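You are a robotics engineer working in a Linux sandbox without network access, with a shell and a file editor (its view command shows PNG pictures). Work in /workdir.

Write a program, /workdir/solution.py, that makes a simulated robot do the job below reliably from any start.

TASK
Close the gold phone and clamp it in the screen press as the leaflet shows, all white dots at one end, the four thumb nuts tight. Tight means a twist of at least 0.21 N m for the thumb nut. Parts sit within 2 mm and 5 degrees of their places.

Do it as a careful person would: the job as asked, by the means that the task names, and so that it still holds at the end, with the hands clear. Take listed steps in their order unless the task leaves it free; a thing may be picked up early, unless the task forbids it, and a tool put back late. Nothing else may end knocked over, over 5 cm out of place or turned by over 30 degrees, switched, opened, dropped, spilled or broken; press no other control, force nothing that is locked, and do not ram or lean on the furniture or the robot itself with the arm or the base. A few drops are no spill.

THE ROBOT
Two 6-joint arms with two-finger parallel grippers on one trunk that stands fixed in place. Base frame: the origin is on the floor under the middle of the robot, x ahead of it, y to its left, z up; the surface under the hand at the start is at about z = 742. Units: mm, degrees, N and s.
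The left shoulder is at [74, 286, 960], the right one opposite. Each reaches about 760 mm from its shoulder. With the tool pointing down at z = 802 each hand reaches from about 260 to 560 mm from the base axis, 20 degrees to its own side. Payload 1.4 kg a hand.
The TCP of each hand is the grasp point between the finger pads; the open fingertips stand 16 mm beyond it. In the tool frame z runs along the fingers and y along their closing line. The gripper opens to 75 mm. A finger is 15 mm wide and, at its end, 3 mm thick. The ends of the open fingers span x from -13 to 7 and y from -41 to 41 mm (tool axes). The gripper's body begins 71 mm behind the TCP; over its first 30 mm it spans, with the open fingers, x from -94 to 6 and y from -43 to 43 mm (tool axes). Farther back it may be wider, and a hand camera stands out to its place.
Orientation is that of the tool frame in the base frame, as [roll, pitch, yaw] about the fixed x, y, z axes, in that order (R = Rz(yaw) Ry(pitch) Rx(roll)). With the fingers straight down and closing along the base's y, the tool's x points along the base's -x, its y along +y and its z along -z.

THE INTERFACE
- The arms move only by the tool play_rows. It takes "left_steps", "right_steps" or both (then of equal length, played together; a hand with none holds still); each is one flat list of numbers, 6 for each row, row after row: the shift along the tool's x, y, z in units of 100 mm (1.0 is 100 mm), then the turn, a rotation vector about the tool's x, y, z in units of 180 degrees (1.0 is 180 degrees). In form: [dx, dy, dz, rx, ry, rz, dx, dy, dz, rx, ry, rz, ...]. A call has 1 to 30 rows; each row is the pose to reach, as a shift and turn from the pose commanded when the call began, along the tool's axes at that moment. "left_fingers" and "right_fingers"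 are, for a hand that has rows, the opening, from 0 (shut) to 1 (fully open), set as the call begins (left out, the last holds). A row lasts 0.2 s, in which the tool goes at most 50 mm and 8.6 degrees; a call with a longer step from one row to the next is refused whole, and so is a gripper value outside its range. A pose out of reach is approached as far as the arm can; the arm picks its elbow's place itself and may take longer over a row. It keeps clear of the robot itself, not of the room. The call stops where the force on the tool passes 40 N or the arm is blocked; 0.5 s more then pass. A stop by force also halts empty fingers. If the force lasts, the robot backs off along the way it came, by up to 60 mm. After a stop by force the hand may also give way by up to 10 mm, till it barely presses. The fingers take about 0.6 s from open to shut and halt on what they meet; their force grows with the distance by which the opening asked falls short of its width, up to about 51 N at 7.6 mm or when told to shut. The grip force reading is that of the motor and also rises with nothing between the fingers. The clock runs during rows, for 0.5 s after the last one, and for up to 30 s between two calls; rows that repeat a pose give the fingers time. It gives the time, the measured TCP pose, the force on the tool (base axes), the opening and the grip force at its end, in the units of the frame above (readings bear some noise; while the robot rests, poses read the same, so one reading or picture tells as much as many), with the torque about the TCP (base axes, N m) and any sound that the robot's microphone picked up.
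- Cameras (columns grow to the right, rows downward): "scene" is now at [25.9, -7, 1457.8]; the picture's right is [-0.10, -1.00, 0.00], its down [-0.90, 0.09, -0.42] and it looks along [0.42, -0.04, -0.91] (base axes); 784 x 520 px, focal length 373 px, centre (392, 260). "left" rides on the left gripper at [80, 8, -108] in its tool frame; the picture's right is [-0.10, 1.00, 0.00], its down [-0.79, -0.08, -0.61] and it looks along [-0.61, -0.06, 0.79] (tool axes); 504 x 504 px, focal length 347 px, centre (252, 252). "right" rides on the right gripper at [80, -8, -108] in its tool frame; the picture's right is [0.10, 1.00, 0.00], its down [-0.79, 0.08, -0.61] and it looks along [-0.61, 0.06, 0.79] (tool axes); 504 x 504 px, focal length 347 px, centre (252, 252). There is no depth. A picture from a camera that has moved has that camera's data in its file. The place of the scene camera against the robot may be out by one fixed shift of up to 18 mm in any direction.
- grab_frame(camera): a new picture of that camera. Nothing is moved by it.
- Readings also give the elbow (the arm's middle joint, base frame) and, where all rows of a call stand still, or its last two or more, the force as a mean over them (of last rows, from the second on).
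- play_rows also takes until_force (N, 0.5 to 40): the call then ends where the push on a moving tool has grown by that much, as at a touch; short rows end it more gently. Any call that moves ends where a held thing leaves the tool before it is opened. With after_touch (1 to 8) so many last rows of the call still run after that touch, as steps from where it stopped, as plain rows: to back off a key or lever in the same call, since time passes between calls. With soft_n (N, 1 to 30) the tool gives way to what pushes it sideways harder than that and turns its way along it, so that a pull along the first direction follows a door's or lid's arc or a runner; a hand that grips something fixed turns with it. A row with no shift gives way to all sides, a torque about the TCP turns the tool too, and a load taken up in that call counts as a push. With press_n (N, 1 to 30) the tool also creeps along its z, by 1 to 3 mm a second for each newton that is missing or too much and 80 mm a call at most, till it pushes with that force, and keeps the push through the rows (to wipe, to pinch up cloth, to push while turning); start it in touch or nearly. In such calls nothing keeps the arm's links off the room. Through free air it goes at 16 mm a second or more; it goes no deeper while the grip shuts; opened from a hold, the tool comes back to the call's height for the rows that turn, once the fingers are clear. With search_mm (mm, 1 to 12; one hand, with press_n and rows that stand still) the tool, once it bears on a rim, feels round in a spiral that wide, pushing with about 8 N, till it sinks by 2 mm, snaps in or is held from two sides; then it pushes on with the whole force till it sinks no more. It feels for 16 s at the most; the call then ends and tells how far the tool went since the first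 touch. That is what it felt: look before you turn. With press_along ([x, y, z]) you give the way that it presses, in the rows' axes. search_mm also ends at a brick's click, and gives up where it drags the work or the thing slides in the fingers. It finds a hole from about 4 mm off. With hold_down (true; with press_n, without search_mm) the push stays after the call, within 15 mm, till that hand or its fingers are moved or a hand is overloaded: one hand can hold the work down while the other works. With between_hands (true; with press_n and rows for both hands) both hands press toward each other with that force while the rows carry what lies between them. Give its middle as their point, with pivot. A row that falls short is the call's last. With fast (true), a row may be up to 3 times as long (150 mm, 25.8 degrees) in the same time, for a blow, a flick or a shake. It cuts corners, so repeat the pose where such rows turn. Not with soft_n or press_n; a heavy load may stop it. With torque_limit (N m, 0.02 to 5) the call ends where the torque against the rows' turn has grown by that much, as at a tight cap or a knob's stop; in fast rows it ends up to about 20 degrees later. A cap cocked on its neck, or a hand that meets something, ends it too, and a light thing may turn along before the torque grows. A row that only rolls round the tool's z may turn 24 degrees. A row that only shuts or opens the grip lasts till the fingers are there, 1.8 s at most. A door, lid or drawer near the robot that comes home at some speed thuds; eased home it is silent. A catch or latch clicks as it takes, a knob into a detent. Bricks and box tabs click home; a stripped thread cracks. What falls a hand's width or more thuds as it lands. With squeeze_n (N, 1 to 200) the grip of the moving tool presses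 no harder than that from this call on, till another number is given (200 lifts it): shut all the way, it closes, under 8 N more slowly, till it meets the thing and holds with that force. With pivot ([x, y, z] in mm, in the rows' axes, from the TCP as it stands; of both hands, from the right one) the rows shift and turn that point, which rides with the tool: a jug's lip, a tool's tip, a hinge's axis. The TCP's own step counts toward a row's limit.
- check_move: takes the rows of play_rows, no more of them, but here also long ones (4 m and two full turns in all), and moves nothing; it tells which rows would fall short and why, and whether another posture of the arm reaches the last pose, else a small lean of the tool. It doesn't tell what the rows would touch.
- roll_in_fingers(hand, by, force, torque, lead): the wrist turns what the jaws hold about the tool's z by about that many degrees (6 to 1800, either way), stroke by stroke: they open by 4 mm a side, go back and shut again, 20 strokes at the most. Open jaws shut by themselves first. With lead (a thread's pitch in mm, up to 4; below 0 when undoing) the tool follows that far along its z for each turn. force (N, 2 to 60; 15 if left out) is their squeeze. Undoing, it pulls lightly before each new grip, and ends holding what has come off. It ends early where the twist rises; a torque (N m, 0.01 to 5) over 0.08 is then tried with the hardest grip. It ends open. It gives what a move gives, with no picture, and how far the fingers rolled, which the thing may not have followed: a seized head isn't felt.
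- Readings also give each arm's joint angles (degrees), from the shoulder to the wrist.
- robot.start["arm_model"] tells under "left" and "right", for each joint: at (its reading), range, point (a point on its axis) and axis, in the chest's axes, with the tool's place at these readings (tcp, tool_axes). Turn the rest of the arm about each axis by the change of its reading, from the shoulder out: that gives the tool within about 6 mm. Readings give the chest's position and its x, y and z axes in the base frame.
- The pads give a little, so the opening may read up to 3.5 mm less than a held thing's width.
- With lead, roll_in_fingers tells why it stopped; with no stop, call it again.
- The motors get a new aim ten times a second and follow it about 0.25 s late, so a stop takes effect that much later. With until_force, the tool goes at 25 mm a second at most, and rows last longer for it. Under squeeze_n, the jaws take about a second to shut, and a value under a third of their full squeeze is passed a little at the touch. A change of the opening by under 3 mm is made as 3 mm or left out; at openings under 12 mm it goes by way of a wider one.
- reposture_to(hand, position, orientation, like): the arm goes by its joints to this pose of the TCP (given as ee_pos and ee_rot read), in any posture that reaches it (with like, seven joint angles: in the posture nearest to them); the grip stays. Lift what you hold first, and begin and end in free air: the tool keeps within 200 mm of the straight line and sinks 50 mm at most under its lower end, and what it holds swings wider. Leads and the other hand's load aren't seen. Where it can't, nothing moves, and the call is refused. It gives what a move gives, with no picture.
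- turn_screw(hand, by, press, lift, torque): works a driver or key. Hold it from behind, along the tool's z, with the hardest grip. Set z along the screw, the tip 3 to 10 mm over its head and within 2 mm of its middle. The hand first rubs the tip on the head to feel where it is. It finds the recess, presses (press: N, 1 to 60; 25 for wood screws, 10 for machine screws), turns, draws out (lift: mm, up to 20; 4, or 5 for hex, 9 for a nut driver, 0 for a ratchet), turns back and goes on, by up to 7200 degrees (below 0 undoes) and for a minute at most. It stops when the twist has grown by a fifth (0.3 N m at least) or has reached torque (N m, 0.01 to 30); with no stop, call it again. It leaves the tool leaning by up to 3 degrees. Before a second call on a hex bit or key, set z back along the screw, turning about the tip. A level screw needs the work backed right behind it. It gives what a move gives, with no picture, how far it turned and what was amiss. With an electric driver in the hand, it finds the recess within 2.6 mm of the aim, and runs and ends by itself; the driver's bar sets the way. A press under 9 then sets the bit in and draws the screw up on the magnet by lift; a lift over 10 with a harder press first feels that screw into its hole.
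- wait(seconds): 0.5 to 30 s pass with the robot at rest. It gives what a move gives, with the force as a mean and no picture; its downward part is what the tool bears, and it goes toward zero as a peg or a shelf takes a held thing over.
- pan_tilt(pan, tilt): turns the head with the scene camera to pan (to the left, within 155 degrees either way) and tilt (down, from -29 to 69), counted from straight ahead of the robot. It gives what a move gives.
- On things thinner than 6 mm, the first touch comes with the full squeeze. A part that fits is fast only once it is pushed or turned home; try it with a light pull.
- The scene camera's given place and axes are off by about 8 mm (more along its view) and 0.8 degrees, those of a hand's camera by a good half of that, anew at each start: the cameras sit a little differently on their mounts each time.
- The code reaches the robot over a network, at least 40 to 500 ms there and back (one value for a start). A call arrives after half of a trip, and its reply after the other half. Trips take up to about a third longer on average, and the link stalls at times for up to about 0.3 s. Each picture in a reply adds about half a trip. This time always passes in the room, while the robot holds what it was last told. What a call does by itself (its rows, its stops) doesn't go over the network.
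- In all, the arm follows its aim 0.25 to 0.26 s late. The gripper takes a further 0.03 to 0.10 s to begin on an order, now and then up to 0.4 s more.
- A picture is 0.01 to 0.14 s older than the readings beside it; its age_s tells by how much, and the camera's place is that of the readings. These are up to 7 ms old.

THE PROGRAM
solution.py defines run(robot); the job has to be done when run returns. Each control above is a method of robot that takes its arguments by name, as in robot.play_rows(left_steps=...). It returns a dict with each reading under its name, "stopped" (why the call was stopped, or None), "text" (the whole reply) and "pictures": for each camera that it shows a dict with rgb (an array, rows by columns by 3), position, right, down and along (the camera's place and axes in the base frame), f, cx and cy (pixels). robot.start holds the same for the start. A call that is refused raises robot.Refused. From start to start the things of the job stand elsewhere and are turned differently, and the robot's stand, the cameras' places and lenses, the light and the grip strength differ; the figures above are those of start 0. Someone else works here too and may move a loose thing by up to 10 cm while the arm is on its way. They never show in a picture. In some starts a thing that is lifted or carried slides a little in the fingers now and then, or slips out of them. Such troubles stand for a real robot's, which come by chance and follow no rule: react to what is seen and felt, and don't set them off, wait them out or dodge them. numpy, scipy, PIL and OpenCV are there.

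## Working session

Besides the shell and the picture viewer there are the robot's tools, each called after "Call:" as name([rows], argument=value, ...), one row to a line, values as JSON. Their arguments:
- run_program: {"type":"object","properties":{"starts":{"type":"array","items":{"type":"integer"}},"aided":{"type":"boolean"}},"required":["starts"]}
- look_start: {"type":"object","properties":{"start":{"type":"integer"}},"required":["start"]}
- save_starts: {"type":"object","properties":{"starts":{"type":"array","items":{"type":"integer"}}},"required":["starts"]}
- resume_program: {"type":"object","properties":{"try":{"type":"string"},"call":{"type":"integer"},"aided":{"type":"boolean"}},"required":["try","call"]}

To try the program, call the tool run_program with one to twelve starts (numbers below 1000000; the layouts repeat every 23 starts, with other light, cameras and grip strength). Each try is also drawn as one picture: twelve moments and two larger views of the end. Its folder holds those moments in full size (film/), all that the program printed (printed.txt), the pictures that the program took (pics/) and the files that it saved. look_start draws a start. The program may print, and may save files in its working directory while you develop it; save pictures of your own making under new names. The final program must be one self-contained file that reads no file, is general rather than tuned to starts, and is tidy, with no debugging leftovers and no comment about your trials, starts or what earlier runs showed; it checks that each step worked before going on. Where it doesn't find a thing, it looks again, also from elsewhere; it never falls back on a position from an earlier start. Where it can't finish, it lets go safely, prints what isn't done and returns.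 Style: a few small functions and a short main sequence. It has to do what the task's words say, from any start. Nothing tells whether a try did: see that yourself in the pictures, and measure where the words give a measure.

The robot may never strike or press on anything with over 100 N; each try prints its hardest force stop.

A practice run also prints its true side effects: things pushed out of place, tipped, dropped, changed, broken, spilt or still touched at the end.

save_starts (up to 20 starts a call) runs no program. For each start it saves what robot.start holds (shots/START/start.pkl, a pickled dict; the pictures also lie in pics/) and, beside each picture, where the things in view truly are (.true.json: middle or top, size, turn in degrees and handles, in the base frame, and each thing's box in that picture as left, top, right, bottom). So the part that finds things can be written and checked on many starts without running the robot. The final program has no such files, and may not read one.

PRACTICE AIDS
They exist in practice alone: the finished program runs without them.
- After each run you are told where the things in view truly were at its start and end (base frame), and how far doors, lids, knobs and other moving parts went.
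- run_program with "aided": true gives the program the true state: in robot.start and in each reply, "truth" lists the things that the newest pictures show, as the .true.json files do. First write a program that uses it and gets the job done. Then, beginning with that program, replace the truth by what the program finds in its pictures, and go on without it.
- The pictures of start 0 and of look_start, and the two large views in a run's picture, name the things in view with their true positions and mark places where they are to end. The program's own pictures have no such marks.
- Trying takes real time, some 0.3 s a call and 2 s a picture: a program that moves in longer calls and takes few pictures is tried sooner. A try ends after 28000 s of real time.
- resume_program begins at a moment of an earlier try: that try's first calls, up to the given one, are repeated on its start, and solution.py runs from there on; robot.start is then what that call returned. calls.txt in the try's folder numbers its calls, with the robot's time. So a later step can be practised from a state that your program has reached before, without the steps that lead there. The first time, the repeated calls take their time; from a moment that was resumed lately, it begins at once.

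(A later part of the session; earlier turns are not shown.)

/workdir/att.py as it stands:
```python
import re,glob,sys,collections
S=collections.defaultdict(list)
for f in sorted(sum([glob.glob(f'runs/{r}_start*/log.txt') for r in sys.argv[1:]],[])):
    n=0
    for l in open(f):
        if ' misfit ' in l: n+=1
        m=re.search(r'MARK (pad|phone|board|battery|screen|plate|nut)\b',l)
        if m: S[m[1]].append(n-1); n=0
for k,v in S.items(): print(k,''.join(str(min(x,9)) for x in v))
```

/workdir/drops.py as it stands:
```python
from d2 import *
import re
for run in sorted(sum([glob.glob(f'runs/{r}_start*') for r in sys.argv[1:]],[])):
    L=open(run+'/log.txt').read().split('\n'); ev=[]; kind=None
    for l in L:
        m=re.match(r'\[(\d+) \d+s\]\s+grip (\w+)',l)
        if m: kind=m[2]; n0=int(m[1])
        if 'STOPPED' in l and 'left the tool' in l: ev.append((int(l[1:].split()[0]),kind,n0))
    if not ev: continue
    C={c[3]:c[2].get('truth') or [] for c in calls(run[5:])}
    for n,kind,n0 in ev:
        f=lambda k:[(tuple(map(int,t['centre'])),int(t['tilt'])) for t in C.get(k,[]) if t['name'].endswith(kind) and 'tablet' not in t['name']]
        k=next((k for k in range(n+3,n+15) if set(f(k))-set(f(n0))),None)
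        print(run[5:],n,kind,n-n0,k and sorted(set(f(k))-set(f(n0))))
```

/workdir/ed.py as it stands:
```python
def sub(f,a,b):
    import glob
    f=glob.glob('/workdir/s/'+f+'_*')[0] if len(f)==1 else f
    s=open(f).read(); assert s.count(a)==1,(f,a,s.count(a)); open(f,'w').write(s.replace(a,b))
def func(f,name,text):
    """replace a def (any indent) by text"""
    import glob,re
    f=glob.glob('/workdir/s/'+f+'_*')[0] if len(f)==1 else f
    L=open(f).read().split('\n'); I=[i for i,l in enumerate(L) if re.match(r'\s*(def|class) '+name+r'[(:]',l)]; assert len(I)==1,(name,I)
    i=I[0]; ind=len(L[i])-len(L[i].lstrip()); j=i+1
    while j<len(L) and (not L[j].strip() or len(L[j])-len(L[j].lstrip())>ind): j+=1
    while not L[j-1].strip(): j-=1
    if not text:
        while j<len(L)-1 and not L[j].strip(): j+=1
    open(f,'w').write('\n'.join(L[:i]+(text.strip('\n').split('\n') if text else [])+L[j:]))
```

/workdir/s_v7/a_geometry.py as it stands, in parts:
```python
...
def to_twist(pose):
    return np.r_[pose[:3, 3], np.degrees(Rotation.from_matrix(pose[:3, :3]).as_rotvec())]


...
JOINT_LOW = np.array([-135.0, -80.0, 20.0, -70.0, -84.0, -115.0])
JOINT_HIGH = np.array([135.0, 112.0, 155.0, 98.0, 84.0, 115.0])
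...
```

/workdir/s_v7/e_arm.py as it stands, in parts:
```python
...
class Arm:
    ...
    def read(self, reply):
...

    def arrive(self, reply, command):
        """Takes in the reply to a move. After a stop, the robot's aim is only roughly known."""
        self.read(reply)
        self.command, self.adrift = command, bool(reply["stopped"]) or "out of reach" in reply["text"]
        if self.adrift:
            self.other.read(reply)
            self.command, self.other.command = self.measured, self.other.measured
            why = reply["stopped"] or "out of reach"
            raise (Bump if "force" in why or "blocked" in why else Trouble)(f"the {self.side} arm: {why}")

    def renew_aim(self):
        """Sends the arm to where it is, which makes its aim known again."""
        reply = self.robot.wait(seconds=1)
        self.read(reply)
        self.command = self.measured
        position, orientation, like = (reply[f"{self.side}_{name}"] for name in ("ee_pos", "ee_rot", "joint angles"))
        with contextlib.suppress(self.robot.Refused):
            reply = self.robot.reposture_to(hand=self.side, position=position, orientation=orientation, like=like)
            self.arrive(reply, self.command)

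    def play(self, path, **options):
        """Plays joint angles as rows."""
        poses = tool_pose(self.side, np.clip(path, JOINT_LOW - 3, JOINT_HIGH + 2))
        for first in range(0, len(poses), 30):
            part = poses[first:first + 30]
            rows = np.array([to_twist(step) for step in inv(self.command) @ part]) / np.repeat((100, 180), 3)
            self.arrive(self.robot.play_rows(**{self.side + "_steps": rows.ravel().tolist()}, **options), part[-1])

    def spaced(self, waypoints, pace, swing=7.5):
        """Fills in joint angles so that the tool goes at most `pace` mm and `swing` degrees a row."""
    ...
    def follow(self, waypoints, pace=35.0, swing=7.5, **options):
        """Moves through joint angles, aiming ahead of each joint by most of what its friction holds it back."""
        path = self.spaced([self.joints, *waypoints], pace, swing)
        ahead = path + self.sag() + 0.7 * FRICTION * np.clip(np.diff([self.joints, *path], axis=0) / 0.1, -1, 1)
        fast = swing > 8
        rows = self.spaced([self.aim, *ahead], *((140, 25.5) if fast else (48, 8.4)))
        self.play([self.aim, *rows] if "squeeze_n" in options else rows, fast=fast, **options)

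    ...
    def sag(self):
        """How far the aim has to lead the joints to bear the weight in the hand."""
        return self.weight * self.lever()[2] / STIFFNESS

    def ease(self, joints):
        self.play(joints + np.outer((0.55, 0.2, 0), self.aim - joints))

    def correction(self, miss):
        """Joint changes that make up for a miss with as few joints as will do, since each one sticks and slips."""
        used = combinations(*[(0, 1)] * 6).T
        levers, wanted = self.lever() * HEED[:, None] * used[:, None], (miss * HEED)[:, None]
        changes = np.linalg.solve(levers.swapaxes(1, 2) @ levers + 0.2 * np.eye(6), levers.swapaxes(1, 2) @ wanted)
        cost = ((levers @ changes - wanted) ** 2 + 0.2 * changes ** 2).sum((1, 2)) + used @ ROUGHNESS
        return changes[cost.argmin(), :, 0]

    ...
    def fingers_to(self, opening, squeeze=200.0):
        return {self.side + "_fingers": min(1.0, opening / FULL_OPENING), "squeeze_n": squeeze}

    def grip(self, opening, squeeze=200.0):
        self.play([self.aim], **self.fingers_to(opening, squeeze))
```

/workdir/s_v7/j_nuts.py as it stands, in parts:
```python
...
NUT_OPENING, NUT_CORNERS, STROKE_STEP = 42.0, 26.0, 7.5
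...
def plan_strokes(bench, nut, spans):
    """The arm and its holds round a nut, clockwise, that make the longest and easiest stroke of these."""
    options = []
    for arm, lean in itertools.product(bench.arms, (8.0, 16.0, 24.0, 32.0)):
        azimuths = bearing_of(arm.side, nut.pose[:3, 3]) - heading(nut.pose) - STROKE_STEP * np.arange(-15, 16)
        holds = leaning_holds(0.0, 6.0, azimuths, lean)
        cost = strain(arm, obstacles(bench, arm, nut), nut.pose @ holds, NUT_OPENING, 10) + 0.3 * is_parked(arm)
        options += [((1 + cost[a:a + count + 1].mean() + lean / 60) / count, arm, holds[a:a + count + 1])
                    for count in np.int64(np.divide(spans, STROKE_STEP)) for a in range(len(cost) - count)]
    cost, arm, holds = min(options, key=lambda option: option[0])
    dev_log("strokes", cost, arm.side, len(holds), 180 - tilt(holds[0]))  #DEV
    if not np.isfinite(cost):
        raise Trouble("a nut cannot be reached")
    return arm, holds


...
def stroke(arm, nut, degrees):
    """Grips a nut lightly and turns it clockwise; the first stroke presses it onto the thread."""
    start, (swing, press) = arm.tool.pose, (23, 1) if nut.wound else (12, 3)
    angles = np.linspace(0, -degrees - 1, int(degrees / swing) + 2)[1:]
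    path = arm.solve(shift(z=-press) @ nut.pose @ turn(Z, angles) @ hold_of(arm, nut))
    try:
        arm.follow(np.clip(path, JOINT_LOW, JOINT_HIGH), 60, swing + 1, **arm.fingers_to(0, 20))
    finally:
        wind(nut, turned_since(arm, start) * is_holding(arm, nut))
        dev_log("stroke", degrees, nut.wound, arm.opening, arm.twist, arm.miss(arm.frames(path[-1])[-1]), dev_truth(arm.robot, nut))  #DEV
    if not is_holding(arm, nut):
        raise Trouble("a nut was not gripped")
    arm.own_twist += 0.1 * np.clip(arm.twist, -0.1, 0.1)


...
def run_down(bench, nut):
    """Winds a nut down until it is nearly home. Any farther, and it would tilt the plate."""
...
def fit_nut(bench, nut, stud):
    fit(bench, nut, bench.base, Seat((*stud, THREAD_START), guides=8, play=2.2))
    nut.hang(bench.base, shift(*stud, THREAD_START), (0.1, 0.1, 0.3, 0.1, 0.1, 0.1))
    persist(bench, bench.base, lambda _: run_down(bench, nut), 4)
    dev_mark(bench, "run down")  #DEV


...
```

```bash
cd /workdir && cat > /tmp/e.py <<'EOF'
from ed import *
func('e','arrive','''
    def arrive(self, reply, command):
        """Takes in the reply to a move. After a stop, the robot's aim is only roughly known."""
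        self.read(reply)
        self.command = command
        if reply["stopped"] or "out of reach" in reply["text"]:
            self.other.read(reply)
            self.command, self.other.command, self.adrift = self.measured, self.other.measured, True
            why = reply["stopped"] or "out of reach"
            raise (Bump if "force" in why or "blocked" in why else Trouble)(f"the {self.side} arm: {why}")
''')
sub('e','''        self.command = self.measured
        position''','''        self.command, self.adrift = self.measured, False
        position''')
sub('e','''        path = self.spaced([self.joints, *waypoints], pace, swing)
''','''        if options:
            self.relax()
        path = self.spaced([self.joints, *waypoints], pace, swing)
''')
sub('e','''self.play([self.aim, *rows] if "squeeze_n" in options else rows, fast=fast, **options)''','''self.play([self.aim, *rows] if options else rows, fast=fast, **options)''')
sub('e','''    def correction(self, miss):''','''    def relax(self):
        """Takes back an aim that twists the hand against something, before the fingers move."""
        if norm(to_twist(inv(self.measured) @ self.command)[3:]) > 2:
            self.ease(self.joints + self.sag())

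    def correction(self, miss):''')
sub('e','''        self.play([self.aim], **self.fingers_to(opening, squeeze))''','''        self.relax()
        self.play([self.aim], **self.fingers_to(opening, squeeze))''')
sub('j','np.clip(path, JOINT_LOW, JOINT_HIGH), 60','np.minimum(path, JOINT_HIGH), 60')
sub('j','''        options += [((1 + cost[a:a + count + 1].mean() + lean / 60) / count, arm, holds[a:a + count + 1])
                    for count in np.int64(np.divide(spans, STROKE_STEP)) for a in range(len(cost) - count)]
''','''        for count in np.int64(np.divide(spans, STROKE_STEP)):
            for span in (slice(first, first + count + 1) for first in range(len(cost) - count)):
                options.append(((1 + cost[span].mean() + cost[span].max() ** 2 + lean / 60) / count, arm, holds[span]))
''')
sub('j','run_down(bench, nut), 4)','run_down(bench, nut), 6)')
EOF
PYTHONPATH=. python3 /tmp/e.py; grep -n "follow(" s/*.py; python3 nutturns.py 043_start69 100000 0 | tail -5; cat nutturns.py; python3 att.py 043 2>&1 | tail -14; python3 drops.py 043 | tail
```

```text
s/e_arm.py:119:    def follow(self, waypoints, pace=35.0, swing=7.5, **options):
s/e_arm.py:161:            self.follow([self.solve(pose)], pace=5)
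s/h_skills.py:16:    arm.follow([setting_out, *path[1:-1], *arriving], *np.multiply(speed, 1.05))
s/h_skills.py:20:    arm.follow([raised(arm, arm.tool.pose, height)], pace=10, **options)
s/h_skills.py:35:        arm.follow([np.r_[arm.joints[0], PARKED[arm.side][1:]], np.array(PARKED[arm.side])])
s/i_parts.py:91:    arm.follow(arm.solve(path), pace=5)
s/i_parts.py:141:    arm.follow([arm.solve(shift(z=8) @ arm.tool.pose)], pace=2.5, **arm.fingers_to(arm.opening + 6))
s/j_nuts.py:53:        arm.follow(np.minimum(path, JOINT_HIGH), 60, swing + 1, **arm.fingers_to(0, 20))
s/j_nuts.py:64:    arm.follow(path[path[:, 5] < max(arm.joints[5] - 5, path[1, 5])][::-1], 60, 24, **arm.fingers_to(NUT_OPENING))
0 on at 392 y204 z790; END 2188.0
1 on at 524 y97 z790; END 2172.0
2 on at 589 y232 z790; END 2190.0
3 on at 657 y-6 z790; END 2168.0
"""nt.py run : total turn of each nut since it came to the thread's start"""
from d2 import *
run=sys.argv[1]; st={}; out={k:[] for k in range(4)}
for nm,kw,r,n in calls(run):
    T=r.get('truth') or []
    for t in T:
        if t['name']=='screen press base': B=shift(*t['centre'][:2],742)@turn(Z,t['yaw']); by=t['yaw']
    for t in T:
        if t['name']=='thumb nut':
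            p=apply(inv(B),t['centre']); d=norm(STUDS[[0,2,1,3]]-p[:2],axis=1); k=d.argmin(); y=t['yaw']-by
            if d.min()<4 and t['foot_top_z'][0]<792:
                if k not in st: st[k]=[y,0,0]; out[k].append('on at %d y%d z%d;'%(n,y,t['foot_top_z'][0]))
                dy=(st[k][0]-y+100)%360-100; st[k][0]=y; st[k][1]+=dy
                if abs(st[k][1]-st[k][2])>float(sys.argv[2]) and st[k][1]>float(sys.argv[3]): out[k].append('%d:%d/%d'%(n,st[k][1],t['centre'][2])); st[k][2]=st[k][1]
for k in st: print(k,' '.join(out[k]),'END',st[k][1])
pad 111221311111111111111111
phone 111111111112
board 123111111121
battery 111112111111
screen 131211112211
plate 111111111111
nut 311111111111111112314111521111111141113121121
043_start70 505 nut 114 [((612, 307, 795), 0)]
043_start70 561 nut 170 [((612, 307, 794), 0)]
043_start73 178 board 5 [((370, -81, 773), 1)]
043_start74 97 phone 3 [((417, 106, 755), 8)]
```

```bash
cd /workdir && for r in runs/043_start*; do echo -n "$r "; python3 nutturns.py $(basename $r) 100000 0 | awk '{printf "%s ",$NF}'; grep tightened $r/log.txt | tail -4 | awk '{printf "| %s %s ",$4,$5}'; echo; done; python3 build.py; sed -n 125,310p s/g_plan.py
```

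```text
runs/043_start69 2188.0 2172.0 2190.0 2168.0 | 3.49 0.35 | 1.00 0.48 | 2.21 0.36 | 1.00 0.38 
runs/043_start70 1121.0 
runs/043_start72 2181.0 2175.0 2188.0 2170.0 | 5.39 0.40 | 1.01 0.38 | 3.79 0.35 | 2.35 0.36 
runs/043_start73 2182.0 2180.0 2184.0 2177.0 | 5.55 0.37 | 1.00 0.37 | 2.13 0.38 | 5.09 0.36 
runs/043_start74 2178.0 2178.0 2178.0 2180.0 | 4.90 0.39 | 1.00 0.41 | 1.00 0.35 | 5.67 0.36 
runs/043_start75 2179.0 2180.0 2186.0 2180.0 | 3.26 0.39 | 3.22 0.35 | 3.86 0.35 | 1.00 0.38 
runs/043_start76 2183.0 2176.0 2182.0 2385.0 | 1.00 0.39 | 4.16 0.39 | 2.03 0.39 | 3.85 0.36 
runs/043_start77 2180.0 2179.0 2188.0 2173.0 | 1.22 0.44 | 4.60 0.36 | 1.00 0.35 | 1.00 0.34 
runs/043_start78 2206.0 2179.0 2192.0 2186.0 | 3.58 0.52 | 4.50 0.42 | 2.03 0.39 | 3.66 0.36 
runs/043_start79 2212.0 2150.0 2210.0 2168.0 | 3.53 0.38 | 1.00 0.40 | 1.89 0.37 | 2.72 0.38 
runs/043_start82 2179.0 2178.0 2179.0 2180.0 | 1.88 0.40 | 1.00 0.40 | 3.80 0.38 | 1.00 0.35 
runs/043_start83 2184.0 2176.0 2184.0 2177.0 | 5.56 0.35 | 5.22 0.37 | 4.21 0.35 | 2.83 0.35 
    gap = elbow_room(arm, obstacles(bench, arm, load, roomy=True), paths, arm.opening, load)
    steps = norm(np.diff(balls(arm.frames(paths), arm.opening, load)[0], axis=1), axis=-1).max(-1)
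    cost = (steps * (1 + 30 * np.maximum(0, 1 - np.minimum(gap[:, 1:], gap[:, :-1]) / wanted_gap) ** 2)).sum(1)
    best = cost.argmin()
    dev_log("route", rise[best], fold[best], gap[best].min(), gap[best, [0, -1]])  #DEV
    if gap[best].min() < min(0, gap[best, 0], gap[best, -1]) - 2:
        raise Trouble(f"the {arm.side} arm has no free way")
    bends = norm(np.diff(paths[best], 2, axis=0), axis=1) > 1e-6
    return [*paths[best, 1:-1][bends], goal]


def leaning_holds(offset, height, azimuth, lean):
    """Tool poses whose lowest fingertip corner is at a height, leaning away from the camera."""
    tip = np.where(lean > 0, 7, -5) * np.sin(np.radians(lean))
    return shift(offset, 0, height + tip) @ turn(Z, azimuth) @ turn(Y, 180.0 - lean) @ shift(z=-16)


def holds_on(part):
    """Tool poses, in a part's frame, that hold it across its width, and how poor a hold each one is."""
    step = {"nut": 15, "plate": 30, "board": 90}.get(part.kind, 180)
    spare = part.shape.half[0] - 14
    offsets = np.linspace(-spare, spare, 7) if step == 180 else (0,)
    offset, azimuth, lean = combinations(offsets, np.arange(0, 360, step), np.arange(-24, 49, 8))
    on_stack = part.kind in ("pad", "phone", "screen") and part.pose[2, 3] > SURFACE + 19
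    height = TIP_HEIGHT.get(part.kind, 0.0) + 2.4 * on_stack
    blind = np.cos(np.radians(azimuth)) ** 2 * (part.kind == "plate")
    return leaning_holds(offset, height, azimuth, lean), (offset / 50) ** 2 + ((lean - 4) / 30) ** 2 + blind


def width_in(part, hold):
    """A part's width between the fingers."""
    across = np.abs(hold[:3, Y]).argmax()
    return part.shape.top if across == Z else ROUND_WIDTH.get(part.kind) or 2 * part.shape.half[across]


def turns_of(part, pose):
    """Holds on a toppled part, its pose over a spot once the hand has swung, and how little each one helps."""
    nut = part.kind == "nut"
    swings = [(8, 8), (40, 40), *([(48, -32), (-32, 48)] if nut else [(48, -60)])]
    azimuth, before, after = np.array([(azimuth, *swing) for azimuth in range(0, 360, 10) for swing in swings], float).T
    points, middle = part.shape.samples[:, :3], pose @ shift(z=0.6 * part.shape.top)
    tips = max(apply(pose, points)[:, Z].min(), middle[Z, 3] - part.shape.top / 2)
    holds = inv(pose) @ levelled(middle, tips) @ leaning_holds(0.0, 0.0, azimuth, before)
    ends = leaning_holds(0.0, 0.0, 0.0, after) @ inv(holds)
    ends = shift(z=np.where(after < -40, TIPPING_HEIGHT, -apply(ends, points)[..., Z].min(1))) @ ends
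    closing = np.abs(holds[:, :3, Y])
    squareness = np.maximum(closing.max(1), nut * norm(closing[:, :2], axis=1))
    return holds, ends, 600 * (1 - squareness) - 30 * ends[:, Z, Z] + [width_in(part, hold) / 8 for hold in holds]


def free_spots(bench, part, count=90):
    """Poses on the mat with room round the part."""
    x, y, angle = combinations(np.arange(-160, 161, 16), np.arange(-260, 261, 20), np.arange(0, 360, 15))
    spots = shift(x, y, 0) @ turn(Z, angle)
    outline = part.shape.grid(9, 5, 1)
    spots = bench.mat.pose @ spots[(np.abs(apply(spots, outline))[..., :2] < bench.mat.shape.half - 4).all((1, 2))]
    spots = np.random.default_rng(len(spots)).permutation(spots)[:5000]
    gap = clearance(part_blocks(bench, part, roomy=True), apply(spots, outline), 0)
    return spots[np.argsort(-np.minimum(gap, 22), kind="stable")[:min(count, (gap > 8).sum())]]


def spot_for(bench, arm, part, release, next_hold):
    """The free spot, if any, at which a part is most easily let go and taken again."""
    spots, opening = free_spots(bench, part, 600), width_in(part, np.eye(4)) + 14
    poses = spots[:, None] @ [release, shift(z=LIFT) @ release, next_hold]
    cost = np.minimum(strain(arm, obstacles(bench, arm, part, roomy=True), poses, opening, 25), (np.inf, np.inf, 10)).sum(1)
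    return spots[cost.argmin()] if np.isfinite(cost).any() else None


def efforts(bench, part, poses, spare):
    """How awkward it is to hold a part, by pose, arm and hold, with the fingers open by `spare` more than it needs."""
    holds, poor = holds_on(part)
    width = max(width_in(part, hold) for hold in holds)
    return np.stack([strain(arm, obstacles(bench, arm, part), poses[:, None] @ holds, width + spare)
                     for arm in bench.arms], 1) + poor / 2


def least_effort(bench, part):
    return efforts(bench, part, part.pose[None], 10).min()


def plan_transfer(bench, part, parent, places, tried):
    """Arm, hold, parent and place for the next move of a part: one of its places, or a spot for a better hold."""
    holds, taking = holds_on(part)[0], efforts(bench, part, part.pose[None], 10)
    for arm, hold in tried:
        taking[0, bench.arms.index(arm)] += 0.2 * (norm((holds - hold)[:, :3, :3], axis=(1, 2)) < 0.7)
    placing = efforts(bench, part, parent.pose @ places, 4) * (1 if part.kind == "nut" else 3)
    stops, costs = places, taking + placing
    if costs.min() > taking.min() + placing.min() + DETOUR or not np.isfinite(costs.min()):
        spots = free_spots(bench, part)
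        there = efforts(bench, part, spots, 14)
        onward = np.minimum((there + placing.min(0)).min((1, 2)), there.min((1, 2)) + placing.min() + 3 * DETOUR)
        stops, costs = np.vstack([stops, spots]), np.vstack([costs, taking + there + onward[:, None, None] + DETOUR])
    if not np.isfinite(costs.min()):
        raise Trouble(f"the {part.kind} cannot be brought to its place")
    stop, arm, hold = np.unravel_index(costs.argmin(), costs.shape)
    dev_log("plan", part.kind, bench.arms[arm].side, "direct" if stop < len(places) else "via", "off %.0f az %.0f lean %.0f" % (holds[hold][0, 3], heading(holds[hold]), 180 - tilt(holds[hold])), taking.min(), placing.min(), costs.min(), bench.arms[arm].solve(part.pose @ holds[hold]).round(), bench.arms[arm].solve((parent.pose if stop < len(places) else np.eye(4)) @ stops[stop] @ holds[hold]).round())  #DEV
    return bench.arms[arm], holds[hold], parent if stop < len(places) else bench.room, stops[stop]


def plan_turn(bench, part):
    """Arm, hold, tool pose over the spot, and spot for the next move of a toppled part, if there is one."""
    holds, ends, poor = turns_of(part, part.pose)
    opening = width_in(part, np.eye(4)) + 12
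    cost = np.array([strain(arm, obstacles(bench, arm, part), part.pose @ holds, opening) + poor for arm in bench.arms])
    for side, k in zip(*np.unravel_index(cost.argsort(None)[:(cost < 55).sum()], cost.shape)):
        arm, release, (later, _, useless) = bench.arms[side], ends[k] @ holds[k], turns_of(part, ends[k])
        spot = spot_for(bench, arm, part, release, ends[k] @ later[useless.argmin()] if tilt(ends[k]) > 78 else release)
        if spot is not None:
            dev_log("turn up", arm.side, tilt(part.pose), 180 - tilt(part.pose @ holds[k]), tilt(ends[k]), cost[side, k] - poor[k], poor[k])  #DEV
            return arm, holds[k], release, spot
    return None


def pushes_on(part):
    """Points just outside a part's outline, the shifts of a fingertip from there, and where each leaves the part."""
    side, along, slant, length, gap = combinations(range(0, 360, 90), (-0.7, 0, 0.7), range(-40, 41, 20), (25, 45), (12, 20))
    outward, sideways = np.moveaxis(turn(Z, side)[:, :3, :2], -1, 0)
    level = levelled(part.pose, apply(part.pose, part.shape.foot(part.pose, 2, 2))[:, Z].mean() - 2)
    points = apply(level, (outward + along[:, None] * sideways) * (*part.shape.half, 0))
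    ways = -(level @ turn(Z, side + slant))[:, :3, 0]
    levers, moves = points - level[:3, 3], ways * length[:, None]
    spin = np.cross(levers, moves)[:, 2] / ((levers ** 2).sum(1) + 0.35 * (part.shape.half ** 2).sum())
    ends = shift(*(points + moves).T) @ turn(Z, np.degrees(spin)) @ shift(*-points.T) @ part.pose
    return points - gap[:, None] * ways, moves + (gap[:, None] - 2) * ways, ends


def pointing(bearing):
    """Poses of the shut hand, leaning out along about this bearing, with its lowest corner at the origin."""
    azimuth, lean, roll = combinations(range(-24, 25, 12), (15, 35, 47, 54, 61), (-90, -65, -40, 0, 40, 65, 90))
    hands = turn(Z, bearing + azimuth) @ turn(Y, 180 - lean) @ turn(Z, roll)
    tips = apply(hands, combinations((7, -5), (2, -2), (16,)).T)
    return shift(*-tips[np.arange(len(tips)), tips[..., 2].argmin(1)].T) @ hands


def remoteness(bench, part, poses):
    """How awkward a part is to hold at each pose, how far it is from easy reach and how near the wall."""
    reach = np.min([norm(poses[:, :3, 3] - shoulder, axis=1) for shoulder in SHOULDER.values()], 0)
    by_wall = np.maximum(0, WALL + 80 - (inv(bench.mat.pose) @ poses)[:, Y, 3])
    return np.minimum(efforts(bench, part, poses, 10).min((1, 2)), 6) + np.abs(reach - 450) / 15 + by_wall / 30


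def plan_push(bench, part):
    """The cost of the best push that makes a part easier to hold, and its arm, start in the part's frame and shift."""
    starts, moves, ends = pushes_on(part)
    gains = remoteness(bench, part, part.pose[None]) - remoteness(bench, part, ends)
    crowded = np.maximum(0, 4 - clearance(obstacles(bench, bench.arms[0], part), apply(ends, part.shape.grid(9, 5, 1)), 0))
    least, plan = np.inf, None
    for arm in bench.arms:
        before, after = obstacles(bench, arm), obstacles(bench, arm, part)
        for k in np.flatnonzero((gains > 0.3) & [bench.on_bench(end, margin=20) for end in ends]):
            hands = shift(*starts[k]) @ pointing(bearing_of(arm.side, starts[k]))
            riding_up = np.minimum(0, hands[:, :3, 2] @ moves[k]) / norm(moves[k])
            cost = (strain(arm, before, hands, 0) + strain(arm, after, shift(*moves[k]) @ hands, 0)
                    + 2 * riding_up ** 2 + crowded[k] / 3 - gains[k])
            if cost.min() < least:
                least, plan = cost.min(), (arm, inv(part.pose) @ hands[cost.argmin()], moves[k])
                note = (arm.side, least, gains[k], crowded[k], apply(inv(part.pose), starts[k]), moves[k], heading(ends[k]), 180 - tilt(hands[cost.argmin()]), arm.solve(hands[cost.argmin()]).round(), riding_up[cost.argmin()])  #DEV
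    dev_log("push", part.kind, *(note if plan else ["none"]))  #DEV
    return least, plan


def plan_drag(bench, part):
    """Arm, start and shift with which the fingertips on top of a part draw it away from the phone's rim."""
    starts = leaning_holds(0.0, part.shape.top - 1.5, *combinations(range(0, 360, 30), (0, 16, 32)))
    cost = np.array([strain(arm, obstacles(bench, arm, part), part.pose @ starts, 0) for arm in bench.arms])
    arm, start = np.unravel_index(cost.argmin(), cost.shape)
    x, y, _ = np.clip(apply(inv(bench.phone.pose), part.pose[:3, 3]), -15, 15)
    return bench.arms[arm], starts[start], bench.phone.pose[:3, :2] @ (-x, -y)


def in_the_way(bench, part, push_cost):
    """The nearest loose part, if any, without which this one could be held, or pushed much more easily."""
    loose = [other for other in bench.parts[1:] if other is not part and other.parent is bench.room]
    for other in sorted(loose, key=lambda other: norm(other.pose[:3, 3] - part.pose[:3, 3]))[:3]:
        saved = bench.belief.save()
        other.hang(bench.room, NOWHERE, EXACT)
        helps = least_effort(bench, part) < AWKWARD or plan_push(bench, part)[0] < push_cost - DETOUR
        bench.belief.restore(saved)
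        if helps:
            return other
    return None
```

Call:
run_program(starts=[80,81,84,85,86,87,88,89,90,91,93,94], aided=true)

```text
start 80: the program ran to its end; ended at 1292 s after 671 calls; force stops 0; side effects: none; picture: runs/044_start80/film.png
truly, at the start (base frame, mm): screen press base middle [494.0, 177.0, 770.0], turned -46.0 degrees; pressing pad middle [229.0, 161.0, 744.0], turned -41.0 degrees; open gold phone middle [619.0, 70.0, 745.0], turned 49.0 degrees; small logic board middle [537.0, -143.0, 744.0], turned 17.0 degrees; narrow silver battery middle [444.0, -35.0, 744.0], turned -38.0 degrees; small phone screen middle [674.0, 11.0, 751.0], turned 44.0 degrees; pressing pad middle [352.0, 44.0, 744.0], turned -115.0 degrees; press plate middle [368.0, 307.0, 756.0], turned 45.0 degrees; thumb nut middle [530.0, -2.0, 749.0], turned 47.0 degrees; thumb nut middle [496.0, -99.0, 749.0], turned -145.0 degrees; thumb nut middle [599.0, -62.0, 749.0], turned 158.0 degrees; thumb nut middle [309.0, 186.0, 749.0], turned -26.0 degrees; tablet battery middle [290.0, 410.0, 745.0], turned -45.0 degrees; tablet main board middle [187.0, 364.0, 751.0], turned -45.0 degrees; tablet battery middle [233.0, 467.0, 745.0], turned -45.0 degrees; press leaflet middle [691.0, 334.0, 873.0], turned -44.0 degrees
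truly, at the end (base frame, mm): screen press base middle [494.0, 177.0, 770.0], turned -46.0 degrees; pressing pad middle [418.0, 125.0, 744.0], turned -45.0 degrees; open gold phone middle [493.0, 177.0, 766.0], turned -46.0 degrees; small phone screen middle [493.0, 177.0, 771.0], turned -46.0 degrees; pressing pad middle [494.0, 178.0, 760.0], turned -46.0 degrees; press plate middle [368.0, 307.0, 756.0], turned 45.0 degrees; thumb nut middle [530.0, -2.0, 749.0], turned 47.0 degrees; thumb nut middle [496.0, -99.0, 749.0], turned -145.0 degrees; thumb nut middle [599.0, -62.0, 749.0], turned 158.0 degrees; thumb nut middle [309.0, 186.0, 749.0], turned -26.0 degrees; tablet main board middle [187.0, 364.0, 751.0], turned -45.0 degrees; tablet battery middle [233.0, 467.0, 745.0], turned -45.0 degrees; tablet battery middle [290.0, 410.0, 745.0], turned -45.0 degrees; open tablet middle [92.0, 573.0, 755.0], turned -45.0 degrees; tablet leaflet middle [254.0, 734.0, 873.0], turned -45.0 degrees
Stopped: the pad is not in its place. Not done: second pad, plate, a nut, a nut, a nut, a nut, tightening the nuts

start 81: the program ran to its end; ended at 1943 s after 1244 calls; force stops 0; side effects: none; picture: runs/044_start81/film.png
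truly, at the start (base frame, mm): screen press base middle [508.0, 122.0, 770.0], turned -50.0 degrees; pressing pad middle [257.0, 107.0, 744.0], turned -34.0 degrees; open gold phone middle [610.0, 22.0, 745.0], turned 46.0 degrees; small logic board middle [433.0, -5.0, 744.0], turned -133.0 degrees; narrow silver battery middle [447.0, -93.0, 744.0], turned -127.0 degrees; small phone screen middle [676.0, -59.0, 751.0], turned 49.0 degrees; pressing pad middle [341.0, -19.0, 744.0], turned -43.0 degrees; press plate middle [366.0, 219.0, 756.0], turned 43.0 degrees; thumb nut middle [487.0, -144.0, 749.0], turned -11.0 degrees; thumb nut middle [581.0, -139.0, 749.0], turned 44.0 degrees; thumb nut middle [629.0, -190.0, 747.0], turned 60.0 degrees; thumb nut middle [403.0, 36.0, 749.0], turned -137.0 degrees; tablet main board middle [187.0, 293.0, 751.0], turned -45.0 degrees; tablet battery middle [290.0, 339.0, 745.0], turned -45.0 degrees; tablet battery middle [233.0, 396.0, 745.0], turned -45.0 degrees; press leaflet middle [629.0, 319.0, 873.0], turned -45.0 degrees
truly, at the end (base frame, mm): screen press base middle [508.0, 122.0, 770.0], turned -50.0 degrees; press plate middle [508.0, 122.0, 791.0], turned -50.0 degrees; thumb nut middle [427.0, 148.0, 790.0], turned 17.0 degrees; thumb nut middle [496.0, 206.0, 790.0], turned 97.0 degrees; thumb nut middle [519.0, 38.0, 790.0], turned -22.0 degrees; thumb nut middle [588.0, 95.0, 790.0], turned -154.0 degrees; tablet battery middle [233.0, 396.0, 745.0], turned -45.0 degrees; tablet main board middle [187.0, 293.0, 751.0], turned -45.0 degrees; open tablet middle [92.0, 502.0, 755.0], turned -45.0 degrees; tablet battery middle [290.0, 339.0, 745.0], turned -45.0 degrees; tablet leaflet middle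 [254.0, 664.0, 873.0], turned -45.0 degrees

start 84: the program ran to its end; ended at 1661 s after 1087 calls; force stops 0; side effects: none; picture: runs/044_start84/film.png
truly, at the start (base frame, mm): screen press base middle [497.0, 195.0, 770.0], turned -51.0 degrees; pressing pad middle [259.0, 150.0, 744.0], turned -60.0 degrees; open gold phone middle [595.0, 57.0, 745.0], turned 42.0 degrees; small logic board middle [465.0, 39.0, 744.0], turned 92.0 degrees; narrow silver battery middle [439.0, -69.0, 744.0], turned -32.0 degrees; small phone screen middle [674.0, 15.0, 751.0], turned 49.0 degrees; pressing pad middle [351.0, 21.0, 744.0], turned -72.0 degrees; press plate middle [368.0, 304.0, 756.0], turned 45.0 degrees; thumb nut middle [595.0, -65.0, 749.0], turned -150.0 degrees; thumb nut middle [509.0, -56.0, 749.0], turned -24.0 degrees; thumb nut middle [529.0, -124.0, 749.0], turned 53.0 degrees; thumb nut middle [413.0, 114.0, 749.0], turned 41.0 degrees; tablet main board middle [187.0, 364.0, 751.0], turned -45.0 degrees; tablet battery middle [290.0, 410.0, 745.0], turned -45.0 degrees; tablet battery middle [233.0, 467.0, 745.0], turned -45.0 degrees; press leaflet middle [649.0, 351.0, 873.0], turned -46.0 degrees
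truly, at the end (base frame, mm): screen press base middle [497.0, 195.0, 770.0], turned -51.0 degrees; pressing pad middle [497.0, 195.0, 760.0], turned -51.0 degrees; press plate middle [498.0, 195.0, 791.0], turned 128.0 degrees; thumb nut middle [507.0, 110.0, 790.0], turned -139.0 degrees; thumb nut middle [417.0, 223.0, 790.0], turned -18.0 degrees; thumb nut middle [488.0, 279.0, 790.0], turned 76.0 degrees; thumb nut middle [578.0, 167.0, 790.0], turned 14.0 degrees; tablet main board middle [187.0, 364.0, 751.0], turned -45.0 degrees; tablet battery middle [233.0, 467.0, 745.0], turned -45.0 degrees; tablet battery middle [290.0, 410.0, 745.0], turned -45.0 degrees; open tablet middle [92.0, 573.0, 755.0], turned -45.0 degrees; tablet leaflet middle [254.0, 734.0, 873.0], turned -45.0 degrees

start 85: the program ran to its end; ended at 1344 s after 852 calls; force stops 0; side effects: none; picture: runs/044_start85/film.png
truly, at the start (base frame, mm): screen press base middle [493.0, 152.0, 770.0], turned -43.0 degrees; pressing pad middle [407.0, -23.0, 744.0], turned 44.0 degrees; open gold phone middle [619.0, 74.0, 745.0], turned 45.0 degrees; small logic board middle [427.0, -111.0, 744.0], turned 62.0 degrees; narrow silver battery middle [492.0, -55.0, 744.0], turned -47.0 degrees; small phone screen middle [682.0, 11.0, 751.0], turned 45.0 degrees; pressing pad middle [353.0, 90.0, 744.0], turned 109.0 degrees; press plate middle [368.0, 304.0, 756.0], turned 45.0 degrees; thumb nut middle [542.0, -4.0, 749.0], turned -175.0 degrees; thumb nut middle [525.0, -117.0, 749.0], turned 50.0 degrees; thumb nut middle [605.0, -106.0, 749.0], turned 43.0 degrees; thumb nut middle [277.0, 206.0, 749.0], turned 166.0 degrees; tablet main board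 middle [187.0, 364.0, 751.0], turned -45.0 degrees; tablet battery middle [290.0, 410.0, 745.0], turned -45.0 degrees; tablet battery middle [233.0, 467.0, 745.0], turned -45.0 degrees
truly, at the end (base frame, mm): screen press base middle [494.0, 152.0, 770.0], turned -43.0 degrees; press plate middle [493.0, 151.0, 791.0], turned 137.0 degrees; thumb nut middle [410.0, 167.0, 790.0], turned -174.0 degrees; thumb nut middle [471.0, 234.0, 790.0], turned 48.0 degrees; thumb nut middle [516.0, 70.0, 790.0], turned 49.0 degrees; thumb nut middle [577.0, 136.0, 790.0], turned -158.0 degrees; tablet main board middle [187.0, 364.0, 751.0], turned -45.0 degrees; tablet battery middle [233.0, 467.0, 745.0], turned -45.0 degrees; tablet battery middle [290.0, 410.0, 745.0], turned -45.0 degrees; open tablet middle [92.0, 573.0, 755.0], turned -45.0 degrees; tablet leaflet middle [254.0, 734.0, 873.0], turned -45.0 degrees

start 86: the program ran to its end; ended at 1691 s after 1017 calls; force stops 0; side effects: none; picture: runs/044_start86/film.png
truly, at the start (base frame, mm): screen press base middle [493.0, 228.0, 770.0], turned -43.0 degrees; pressing pad middle [269.0, 192.0, 744.0], turned -40.0 degrees; open gold phone middle [618.0, 155.0, 745.0], turned 48.0 degrees; small logic board middle [434.0, 56.0, 744.0], turned -23.0 degrees; narrow silver battery middle [562.0, -43.0, 744.0], turned 151.0 degrees; small phone screen middle [682.0, 81.0, 751.0], turned 45.0 degrees; pressing pad middle [385.0, 128.0, 744.0], turned 41.0 degrees; press plate middle [398.0, 381.0, 756.0], turned -130.0 degrees; thumb nut middle [447.0, -11.0, 749.0], turned 46.0 degrees; thumb nut middle [528.0, 66.0, 749.0], turned -37.0 degrees; thumb nut middle [505.0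, 4.0, 749.0], turned 146.0 degrees; thumb nut middle [260.0, 317.0, 749.0], turned -166.0 degrees; tablet main board middle [187.0, 435.0, 751.0], turned -45.0 degrees; tablet battery middle [290.0, 481.0, 745.0], turned -45.0 degrees; tablet battery middle [233.0, 537.0, 745.0], turned -45.0 degrees; press leaflet middle [696.0, 395.0, 873.0], turned -45.0 degrees
truly, at the end (base frame, mm): screen press base middle [493.0, 228.0, 770.0], turned -43.0 degrees; press plate middle [493.0, 228.0, 791.0], turned -43.0 degrees; thumb nut middle [471.0, 310.0, 790.0], turned -128.0 degrees; thumb nut middle [410.0, 244.0, 790.0], turned -34.0 degrees; thumb nut middle [515.0, 146.0, 790.0], turned 148.0 degrees; thumb nut middle [576.0, 212.0, 790.0], turned 103.0 degrees; tablet main board middle [187.0, 435.0, 751.0], turned -45.0 degrees; tablet battery middle [290.0, 481.0, 745.0], turned -45.0 degrees; tablet battery middle [233.0, 537.0, 745.0], turned -45.0 degrees; open tablet middle [92.0, 643.0, 755.0], turned -45.0 degrees; tablet leaflet middle [254.0, 805.0, 873.0], turned -45.0 degrees

start 87: the program ran to its end; ended at 1407 s after 849 calls; force stops 0; side effects: none; picture: runs/044_start87/film.png
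truly, at the start (base frame, mm): screen press base middle [503.0, 272.0, 770.0], turned 116.0 degrees; pressing pad middle [230.0, 230.0, 744.0], turned -45.0 degrees; open gold phone middle [624.0, 154.0, 745.0], turned 40.0 degrees; small logic board middle [533.0, -112.0, 744.0], turned 162.0 degrees; narrow silver battery middle [453.0, 46.0, 744.0], turned -58.0 degrees; small phone screen middle [674.0, 84.0, 751.0], turned 43.0 degrees; pressing pad middle [378.0, 159.0, 744.0], turned -87.0 degrees; press plate middle [355.0, 384.0, 756.0], turned 47.0 degrees; thumb nut middle [537.0, 75.0, 749.0], turned 83.0 degrees; thumb nut middle [565.0, -12.0, 749.0], turned -167.0 degrees; thumb nut middle [490.0, -71.0, 749.0], turned 88.0 degrees; thumb nut middle [287.0, 276.0, 749.0], turned -70.0 degrees; tablet main board middle [187.0, 435.0, 751.0], turned -45.0 degrees; tablet battery middle [290.0, 481.0, 745.0], turned -45.0 degrees; tablet battery middle [233.0, 537.0, 745.0], turned -45.0 degrees; press leaflet middle [603.0, 460.0, 873.0], turned -45.0 degrees
truly, at the end (base frame, mm): screen press base middle [504.0, 272.0, 770.0], turned 116.0 degrees; press plate middle [504.0, 271.0, 791.0], turned 116.0 degrees; thumb nut middle [432.0, 317.0, 790.0], turned 93.0 degrees; thumb nut middle [575.0, 226.0, 790.0], turned -152.0 degrees; thumb nut middle [494.0, 187.0, 790.0], turned 99.0 degrees; thumb nut middle [513.0, 356.0, 790.0], turned 150.0 degrees; tablet main board middle [187.0, 435.0, 751.0], turned -45.0 degrees; tablet battery middle [290.0, 481.0, 745.0], turned -45.0 degrees; tablet battery middle [233.0, 537.0, 745.0], turned -45.0 degrees; antenna block middle [11.0, 520.0, 745.0], turned -45.0 degrees; open tablet middle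 [92.0, 643.0, 755.0], turned -45.0 degrees; tablet speaker middle [-32.0, 562.0, 745.0], turned -45.0 degrees; press leaflet middle [603.0, 460.0, 873.0], turned -45.0 degrees

start 88: the program ran to its end; ended at 1268 s after 821 calls; force stops 0; side effects: none; picture: runs/044_start88/film.png
truly, at the start (base frame, mm): screen press base middle [463.0, 196.0, 770.0], turned 143.0 degrees; pressing pad middle [208.0, 180.0, 744.0], turned -47.0 degrees; open gold phone middle [594.0, 116.0, 745.0], turned 44.0 degrees; small logic board middle [506.0, -94.0, 744.0], turned 79.0 degrees; narrow silver battery middle [434.0, -26.0, 744.0], turned 161.0 degrees; small phone screen middle [643.0, 54.0, 751.0], turned 45.0 degrees; pressing pad middle [360.0, 80.0, 744.0], turned -173.0 degrees; press plate middle [341.0, 330.0, 756.0], turned 49.0 degrees; thumb nut middle [457.0, 30.0, 749.0], turned -124.0 degrees; thumb nut middle [503.0, 2.0, 749.0], turned -143.0 degrees; thumb nut middle [578.0, -22.0, 749.0], turned 152.0 degrees; thumb nut middle [249.0, 240.0, 749.0], turned -109.0 degrees; tablet main board middle [152.0, 400.0, 751.0], turned -45.0 degrees; tablet battery middle [255.0, 445.0, 745.0], turned -45.0 degrees; press leaflet middle [581.0, 404.0, 873.0], turned -44.0 degrees; tablet battery middle [198.0, 502.0, 745.0], turned -45.0 degrees
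truly, at the end (base frame, mm): screen press base middle [463.0, 196.0, 770.0], turned 142.0 degrees; press plate middle [462.0, 195.0, 791.0], turned 142.0 degrees; thumb nut middle [378.0, 204.0, 790.0], turned -128.0 degrees; thumb nut middle [547.0, 188.0, 790.0], turned -135.0 degrees; thumb nut middle [433.0, 276.0, 790.0], turned 164.0 degrees; thumb nut middle [492.0, 117.0, 790.0], turned -133.0 degrees; tablet main board middle [152.0, 400.0, 751.0], turned -45.0 degrees; tablet battery middle [255.0, 445.0, 745.0], turned -45.0 degrees; tablet battery middle [198.0, 502.0, 745.0], turned -45.0 degrees; open tablet middle [57.0, 608.0, 755.0], turned -45.0 degrees; tablet speaker middle [-67.0, 527.0, 745.0], turned -45.0 degrees; tablet leaflet middle [218.0, 770.0, 873.0], turned -45.0 degrees; press leaflet middle [581.0, 404.0, 873.0], turned -44.0 degrees

start 89: the program ran to its end; ended at 2094 s after 1283 calls; force stops 0; side effects: none; picture: runs/044_start89/film.png
truly, at the start (base frame, mm): screen press base middle [546.0, 154.0, 770.0], turned -46.0 degrees; pressing pad middle [270.0, 135.0, 744.0], turned -47.0 degrees; open gold phone middle [659.0, 31.0, 745.0], turned 40.0 degrees; small logic board middle [486.0, 42.0, 744.0], turned 132.0 degrees; narrow silver battery middle [634.0, -135.0, 744.0], turned -90.0 degrees; small phone screen middle [718.0, -25.0, 751.0], turned 45.0 degrees; pressing pad middle [383.0, 23.0, 744.0], turned -44.0 degrees; press plate middle [407.0, 253.0, 756.0], turned 49.0 degrees; thumb nut middle [546.0, 15.0, 749.0], turned -128.0 degrees; thumb nut middle [474.0, -44.0, 749.0], turned 67.0 degrees; thumb nut middle [562.0, -101.0, 749.0], turned -168.0 degrees; thumb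 nut middle [401.0, 97.0, 749.0], turned -70.0 degrees; shield can middle [194.0, 251.0, 744.0], turned -45.0 degrees; tablet main board middle [223.0, 329.0, 751.0], turned -45.0 degrees; tablet battery middle [325.0, 375.0, 745.0], turned -45.0 degrees; tablet battery middle [269.0, 431.0, 745.0], turned -45.0 degrees
truly, at the end (base frame, mm): screen press base middle [546.0, 154.0, 770.0], turned -46.0 degrees; press plate middle [546.0, 154.0, 791.0], turned 134.0 degrees; thumb nut middle [528.0, 237.0, 790.0], turned -140.0 degrees; thumb nut middle [464.0, 174.0, 790.0], turned 64.0 degrees; thumb nut middle [564.0, 71.0, 790.0], turned 135.0 degrees; thumb nut middle [628.0, 133.0, 790.0], turned -57.0 degrees; tablet main board middle [223.0, 329.0, 751.0], turned -45.0 degrees; tablet battery middle [269.0, 431.0, 745.0], turned -45.0 degrees; tablet battery middle [325.0, 375.0, 745.0], turned -45.0 degrees; shield can middle [194.0, 251.0, 744.0], turned -45.0 degrees; open tablet middle [127.0, 537.0, 755.0], turned -45.0 degrees; tablet leaflet middle [289.0, 699.0, 873.0], turned -45.0 degrees

start 90: the program ran to its end; ended at 2151 s after 1266 calls; force stops 0; side effects: none; picture: runs/044_start90/film.png
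truly, at the start (base frame, mm): screen press base middle [499.0, 46.0, 770.0], turned -43.0 degrees; pressing pad middle [252.0, 11.0, 744.0], turned -37.0 degrees; open gold phone middle [620.0, -62.0, 745.0], turned 46.0 degrees; small logic board middle [594.0, -241.0, 744.0], turned -23.0 degrees; narrow silver battery middle [417.0, -11.0, 744.0], turned 139.0 degrees; small phone screen middle [682.0, -131.0, 751.0], turned 45.0 degrees; pressing pad middle [347.0, -112.0, 744.0], turned -10.0 degrees; press plate middle [368.0, 163.0, 756.0], turned 45.0 degrees; thumb nut middle [476.0, -147.0, 749.0], turned -21.0 degrees; thumb nut middle [568.0, -184.0, 749.0], turned -179.0 degrees; thumb nut middle [484.0, -221.0, 749.0], turned -66.0 degrees; thumb nut middle [326.0, 36.0, 749.0], turned 151.0 degrees; tablet main board middle [187.0, 223.0, 751.0], turned -45.0 degrees; tablet battery middle [290.0, 269.0, 745.0], turned -45.0 degrees; tablet battery middle [233.0, 325.0, 745.0], turned -45.0 degrees
truly, at the end (base frame, mm): screen press base middle [499.0, 46.0, 770.0], turned -44.0 degrees; press plate middle [498.0, 46.0, 791.0], turned -44.0 degrees; thumb nut middle [582.0, 29.0, 790.0], turned 24.0 degrees; thumb nut middle [478.0, 128.0, 790.0], turned 143.0 degrees; thumb nut middle [520.0, -36.0, 790.0], turned 108.0 degrees; thumb nut middle [416.0, 63.0, 790.0], turned 149.0 degrees; open tablet middle [92.0, 431.0, 755.0], turned -45.0 degrees; tablet battery middle [233.0, 325.0, 745.0], turned -45.0 degrees; tablet leaflet middle [254.0, 593.0, 873.0], turned -45.0 degrees; tablet battery middle [290.0, 269.0, 745.0], turned -45.0 degrees; tablet main board middle [187.0, 223.0, 751.0], turned -45.0 degrees

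start 91: the program ran to its end; ended at 2437 s after 1461 calls; force stops 0; side effects: none; picture: runs/044_start91/film.png
truly, at the start (base frame, mm): screen press base middle [529.0, 82.0, 770.0], turned -54.0 degrees; pressing pad middle [266.0, 52.0, 744.0], turned -41.0 degrees; open gold phone middle [633.0, -47.0, 745.0], turned -139.0 degrees; small logic board middle [546.0, -254.0, 744.0], turned -126.0 degrees; narrow silver battery middle [518.0, -179.0, 744.0], turned 145.0 degrees; small phone screen middle [706.0, -104.0, 751.0], turned 46.0 degrees; pressing pad middle [387.0, -35.0, 744.0], turned 33.0 degrees; press plate middle [403.0, 198.0, 756.0], turned 45.0 degrees; thumb nut middle [495.0, -98.0, 749.0], turned 172.0 degrees; thumb nut middle [601.0, -172.0, 749.0], turned 141.0 degrees; thumb nut middle [621.0, -258.0, 749.0], turned 157.0 degrees; thumb nut middle [295.0, 118.0, 749.0], turned 152.0 degrees; shield can middle [194.0, 180.0, 744.0], turned -45.0 degrees; tablet main board middle [223.0, 258.0, 751.0], turned -45.0 degrees; tablet battery middle [325.0, 304.0, 745.0], turned -45.0 degrees; tablet battery middle [269.0, 361.0, 745.0], turned -45.0 degrees
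truly, at the end (base frame, mm): screen press base middle [529.0, 82.0, 770.0], turned -54.0 degrees; press plate middle [529.0, 82.0, 791.0], turned 126.0 degrees; thumb nut middle [451.0, 113.0, 790.0], turned -169.0 degrees; thumb nut middle [523.0, 166.0, 790.0], turned -59.0 degrees; thumb nut middle [536.0, -3.0, 790.0], turned -60.0 degrees; thumb nut middle [608.0, 50.0, 790.0], turned 175.0 degrees; open tablet middle [127.0, 467.0, 755.0], turned -45.0 degrees; tablet battery middle [269.0, 361.0, 745.0], turned -45.0 degrees; tablet main board middle [223.0, 258.0, 751.0], turned -45.0 degrees; tablet battery middle [325.0, 304.0, 745.0], turned -45.0 degrees; tablet leaflet middle [289.0, 628.0, 873.0], turned -45.0 degrees; shield can middle [194.0, 180.0, 744.0], turned -45.0 degrees

start 93: the program ran to its end; ended at 1698 s after 964 calls; force stops 0; side effects: none; picture: runs/044_start93/film.png
truly, at the start (base frame, mm): screen press base middle [533.0, 276.0, 770.0], turned -10.0 degrees; pressing pad middle [270.0, 258.0, 744.0], turned -46.0 degrees; open gold phone middle [654.0, 180.0, 745.0], turned 45.0 degrees; small logic board middle [415.0, 37.0, 744.0], turned -52.0 degrees; narrow silver battery middle [476.0, 98.0, 744.0], turned 18.0 degrees; small phone screen middle [718.0, 117.0, 751.0], turned 45.0 degrees; pressing pad middle [388.0, 175.0, 744.0], turned -51.0 degrees; press plate middle [403.0, 410.0, 756.0], turned 45.0 degrees; thumb nut middle [527.0, 46.0, 749.0], turned 100.0 degrees; thumb nut middle [634.0, 54.0, 749.0], turned -8.0 degrees; thumb nut middle [574.0, -47.0, 749.0], turned -21.0 degrees; thumb nut middle [283.0, 338.0, 749.0], turned -47.0 degrees; shield can middle [194.0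, 392.0, 744.0], turned -45.0 degrees; tablet main board middle [223.0, 470.0, 751.0], turned -45.0 degrees; tablet battery middle [325.0, 516.0, 745.0], turned -45.0 degrees; tablet battery middle [269.0, 573.0, 745.0], turned -45.0 degrees
truly, at the end (base frame, mm): screen press base middle [533.0, 276.0, 770.0], turned -11.0 degrees; press plate middle [532.0, 276.0, 791.0], turned -11.0 degrees; thumb nut middle [612.0, 307.0, 790.0], turned 97.0 degrees; thumb nut middle [596.0, 219.0, 790.0], turned -8.0 degrees; thumb nut middle [471.0, 333.0, 790.0], turned -10.0 degrees; thumb nut middle [454.0, 245.0, 790.0], turned -101.0 degrees; shield can middle [194.0, 392.0, 744.0], turned -45.0 degrees; tablet main board middle [223.0, 470.0, 751.0], turned -45.0 degrees; tablet battery middle [325.0, 516.0, 745.0], turned -45.0 degrees; tablet battery middle [269.0, 573.0, 745.0], turned -45.0 degrees; small camera middle [-7.0, 516.0, 745.0], turned -45.0 degrees; open tablet middle [127.0, 679.0, 755.0], turned -45.0 degrees

start 94: the program ran to its end; ended at 1376 s after 901 calls; force stops 0; side effects: none; picture: runs/044_start94/film.png
truly, at the start (base frame, mm): screen press base middle [473.0, 276.0, 770.0], turned -150.0 degrees; pressing pad middle [280.0, 301.0, 744.0], turned -131.0 degrees; open gold phone middle [610.0, 226.0, 745.0], turned 49.0 degrees; small logic board middle [524.0, 20.0, 744.0], turned -107.0 degrees; narrow silver battery middle [501.0, 158.0, 744.0], turned 39.0 degrees; small phone screen middle [682.0, 152.0, 751.0], turned 45.0 degrees; pressing pad middle [349.0, 122.0, 744.0], turned -75.0 degrees; press plate middle [368.0, 446.0, 756.0], turned 47.0 degrees; thumb nut middle [576.0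, 123.0, 749.0], turned 157.0 degrees; thumb nut middle [516.0, 97.0, 749.0], turned 51.0 degrees; thumb nut middle [592.0, -22.0, 747.0], turned -100.0 degrees; thumb nut middle [240.0, 351.0, 749.0], turned -51.0 degrees; tablet main board middle [187.0, 506.0, 751.0], turned -45.0 degrees; tablet battery middle [290.0, 552.0, 745.0], turned -45.0 degrees; tablet battery middle [233.0, 608.0, 745.0], turned -45.0 degrees
truly, at the end (base frame, mm): screen press base middle [473.0, 276.0, 770.0], turned -150.0 degrees; press plate middle [472.0, 277.0, 791.0], turned -150.0 degrees; thumb nut middle [433.0, 202.0, 790.0], turned 136.0 degrees; thumb nut middle [513.0, 351.0, 790.0], turned 68.0 degrees; thumb nut middle [388.0, 280.0, 790.0], turned -94.0 degrees; thumb nut middle [558.0, 273.0, 790.0], turned 110.0 degrees; tablet main board middle [187.0, 506.0, 751.0], turned -45.0 degrees; tablet battery middle [290.0, 552.0, 745.0], turned -45.0 degrees; tablet battery middle [233.0, 608.0, 745.0], turned -45.0 degrees; open tablet middle [92.0, 714.0, 755.0], turned -45.0 degrees
```

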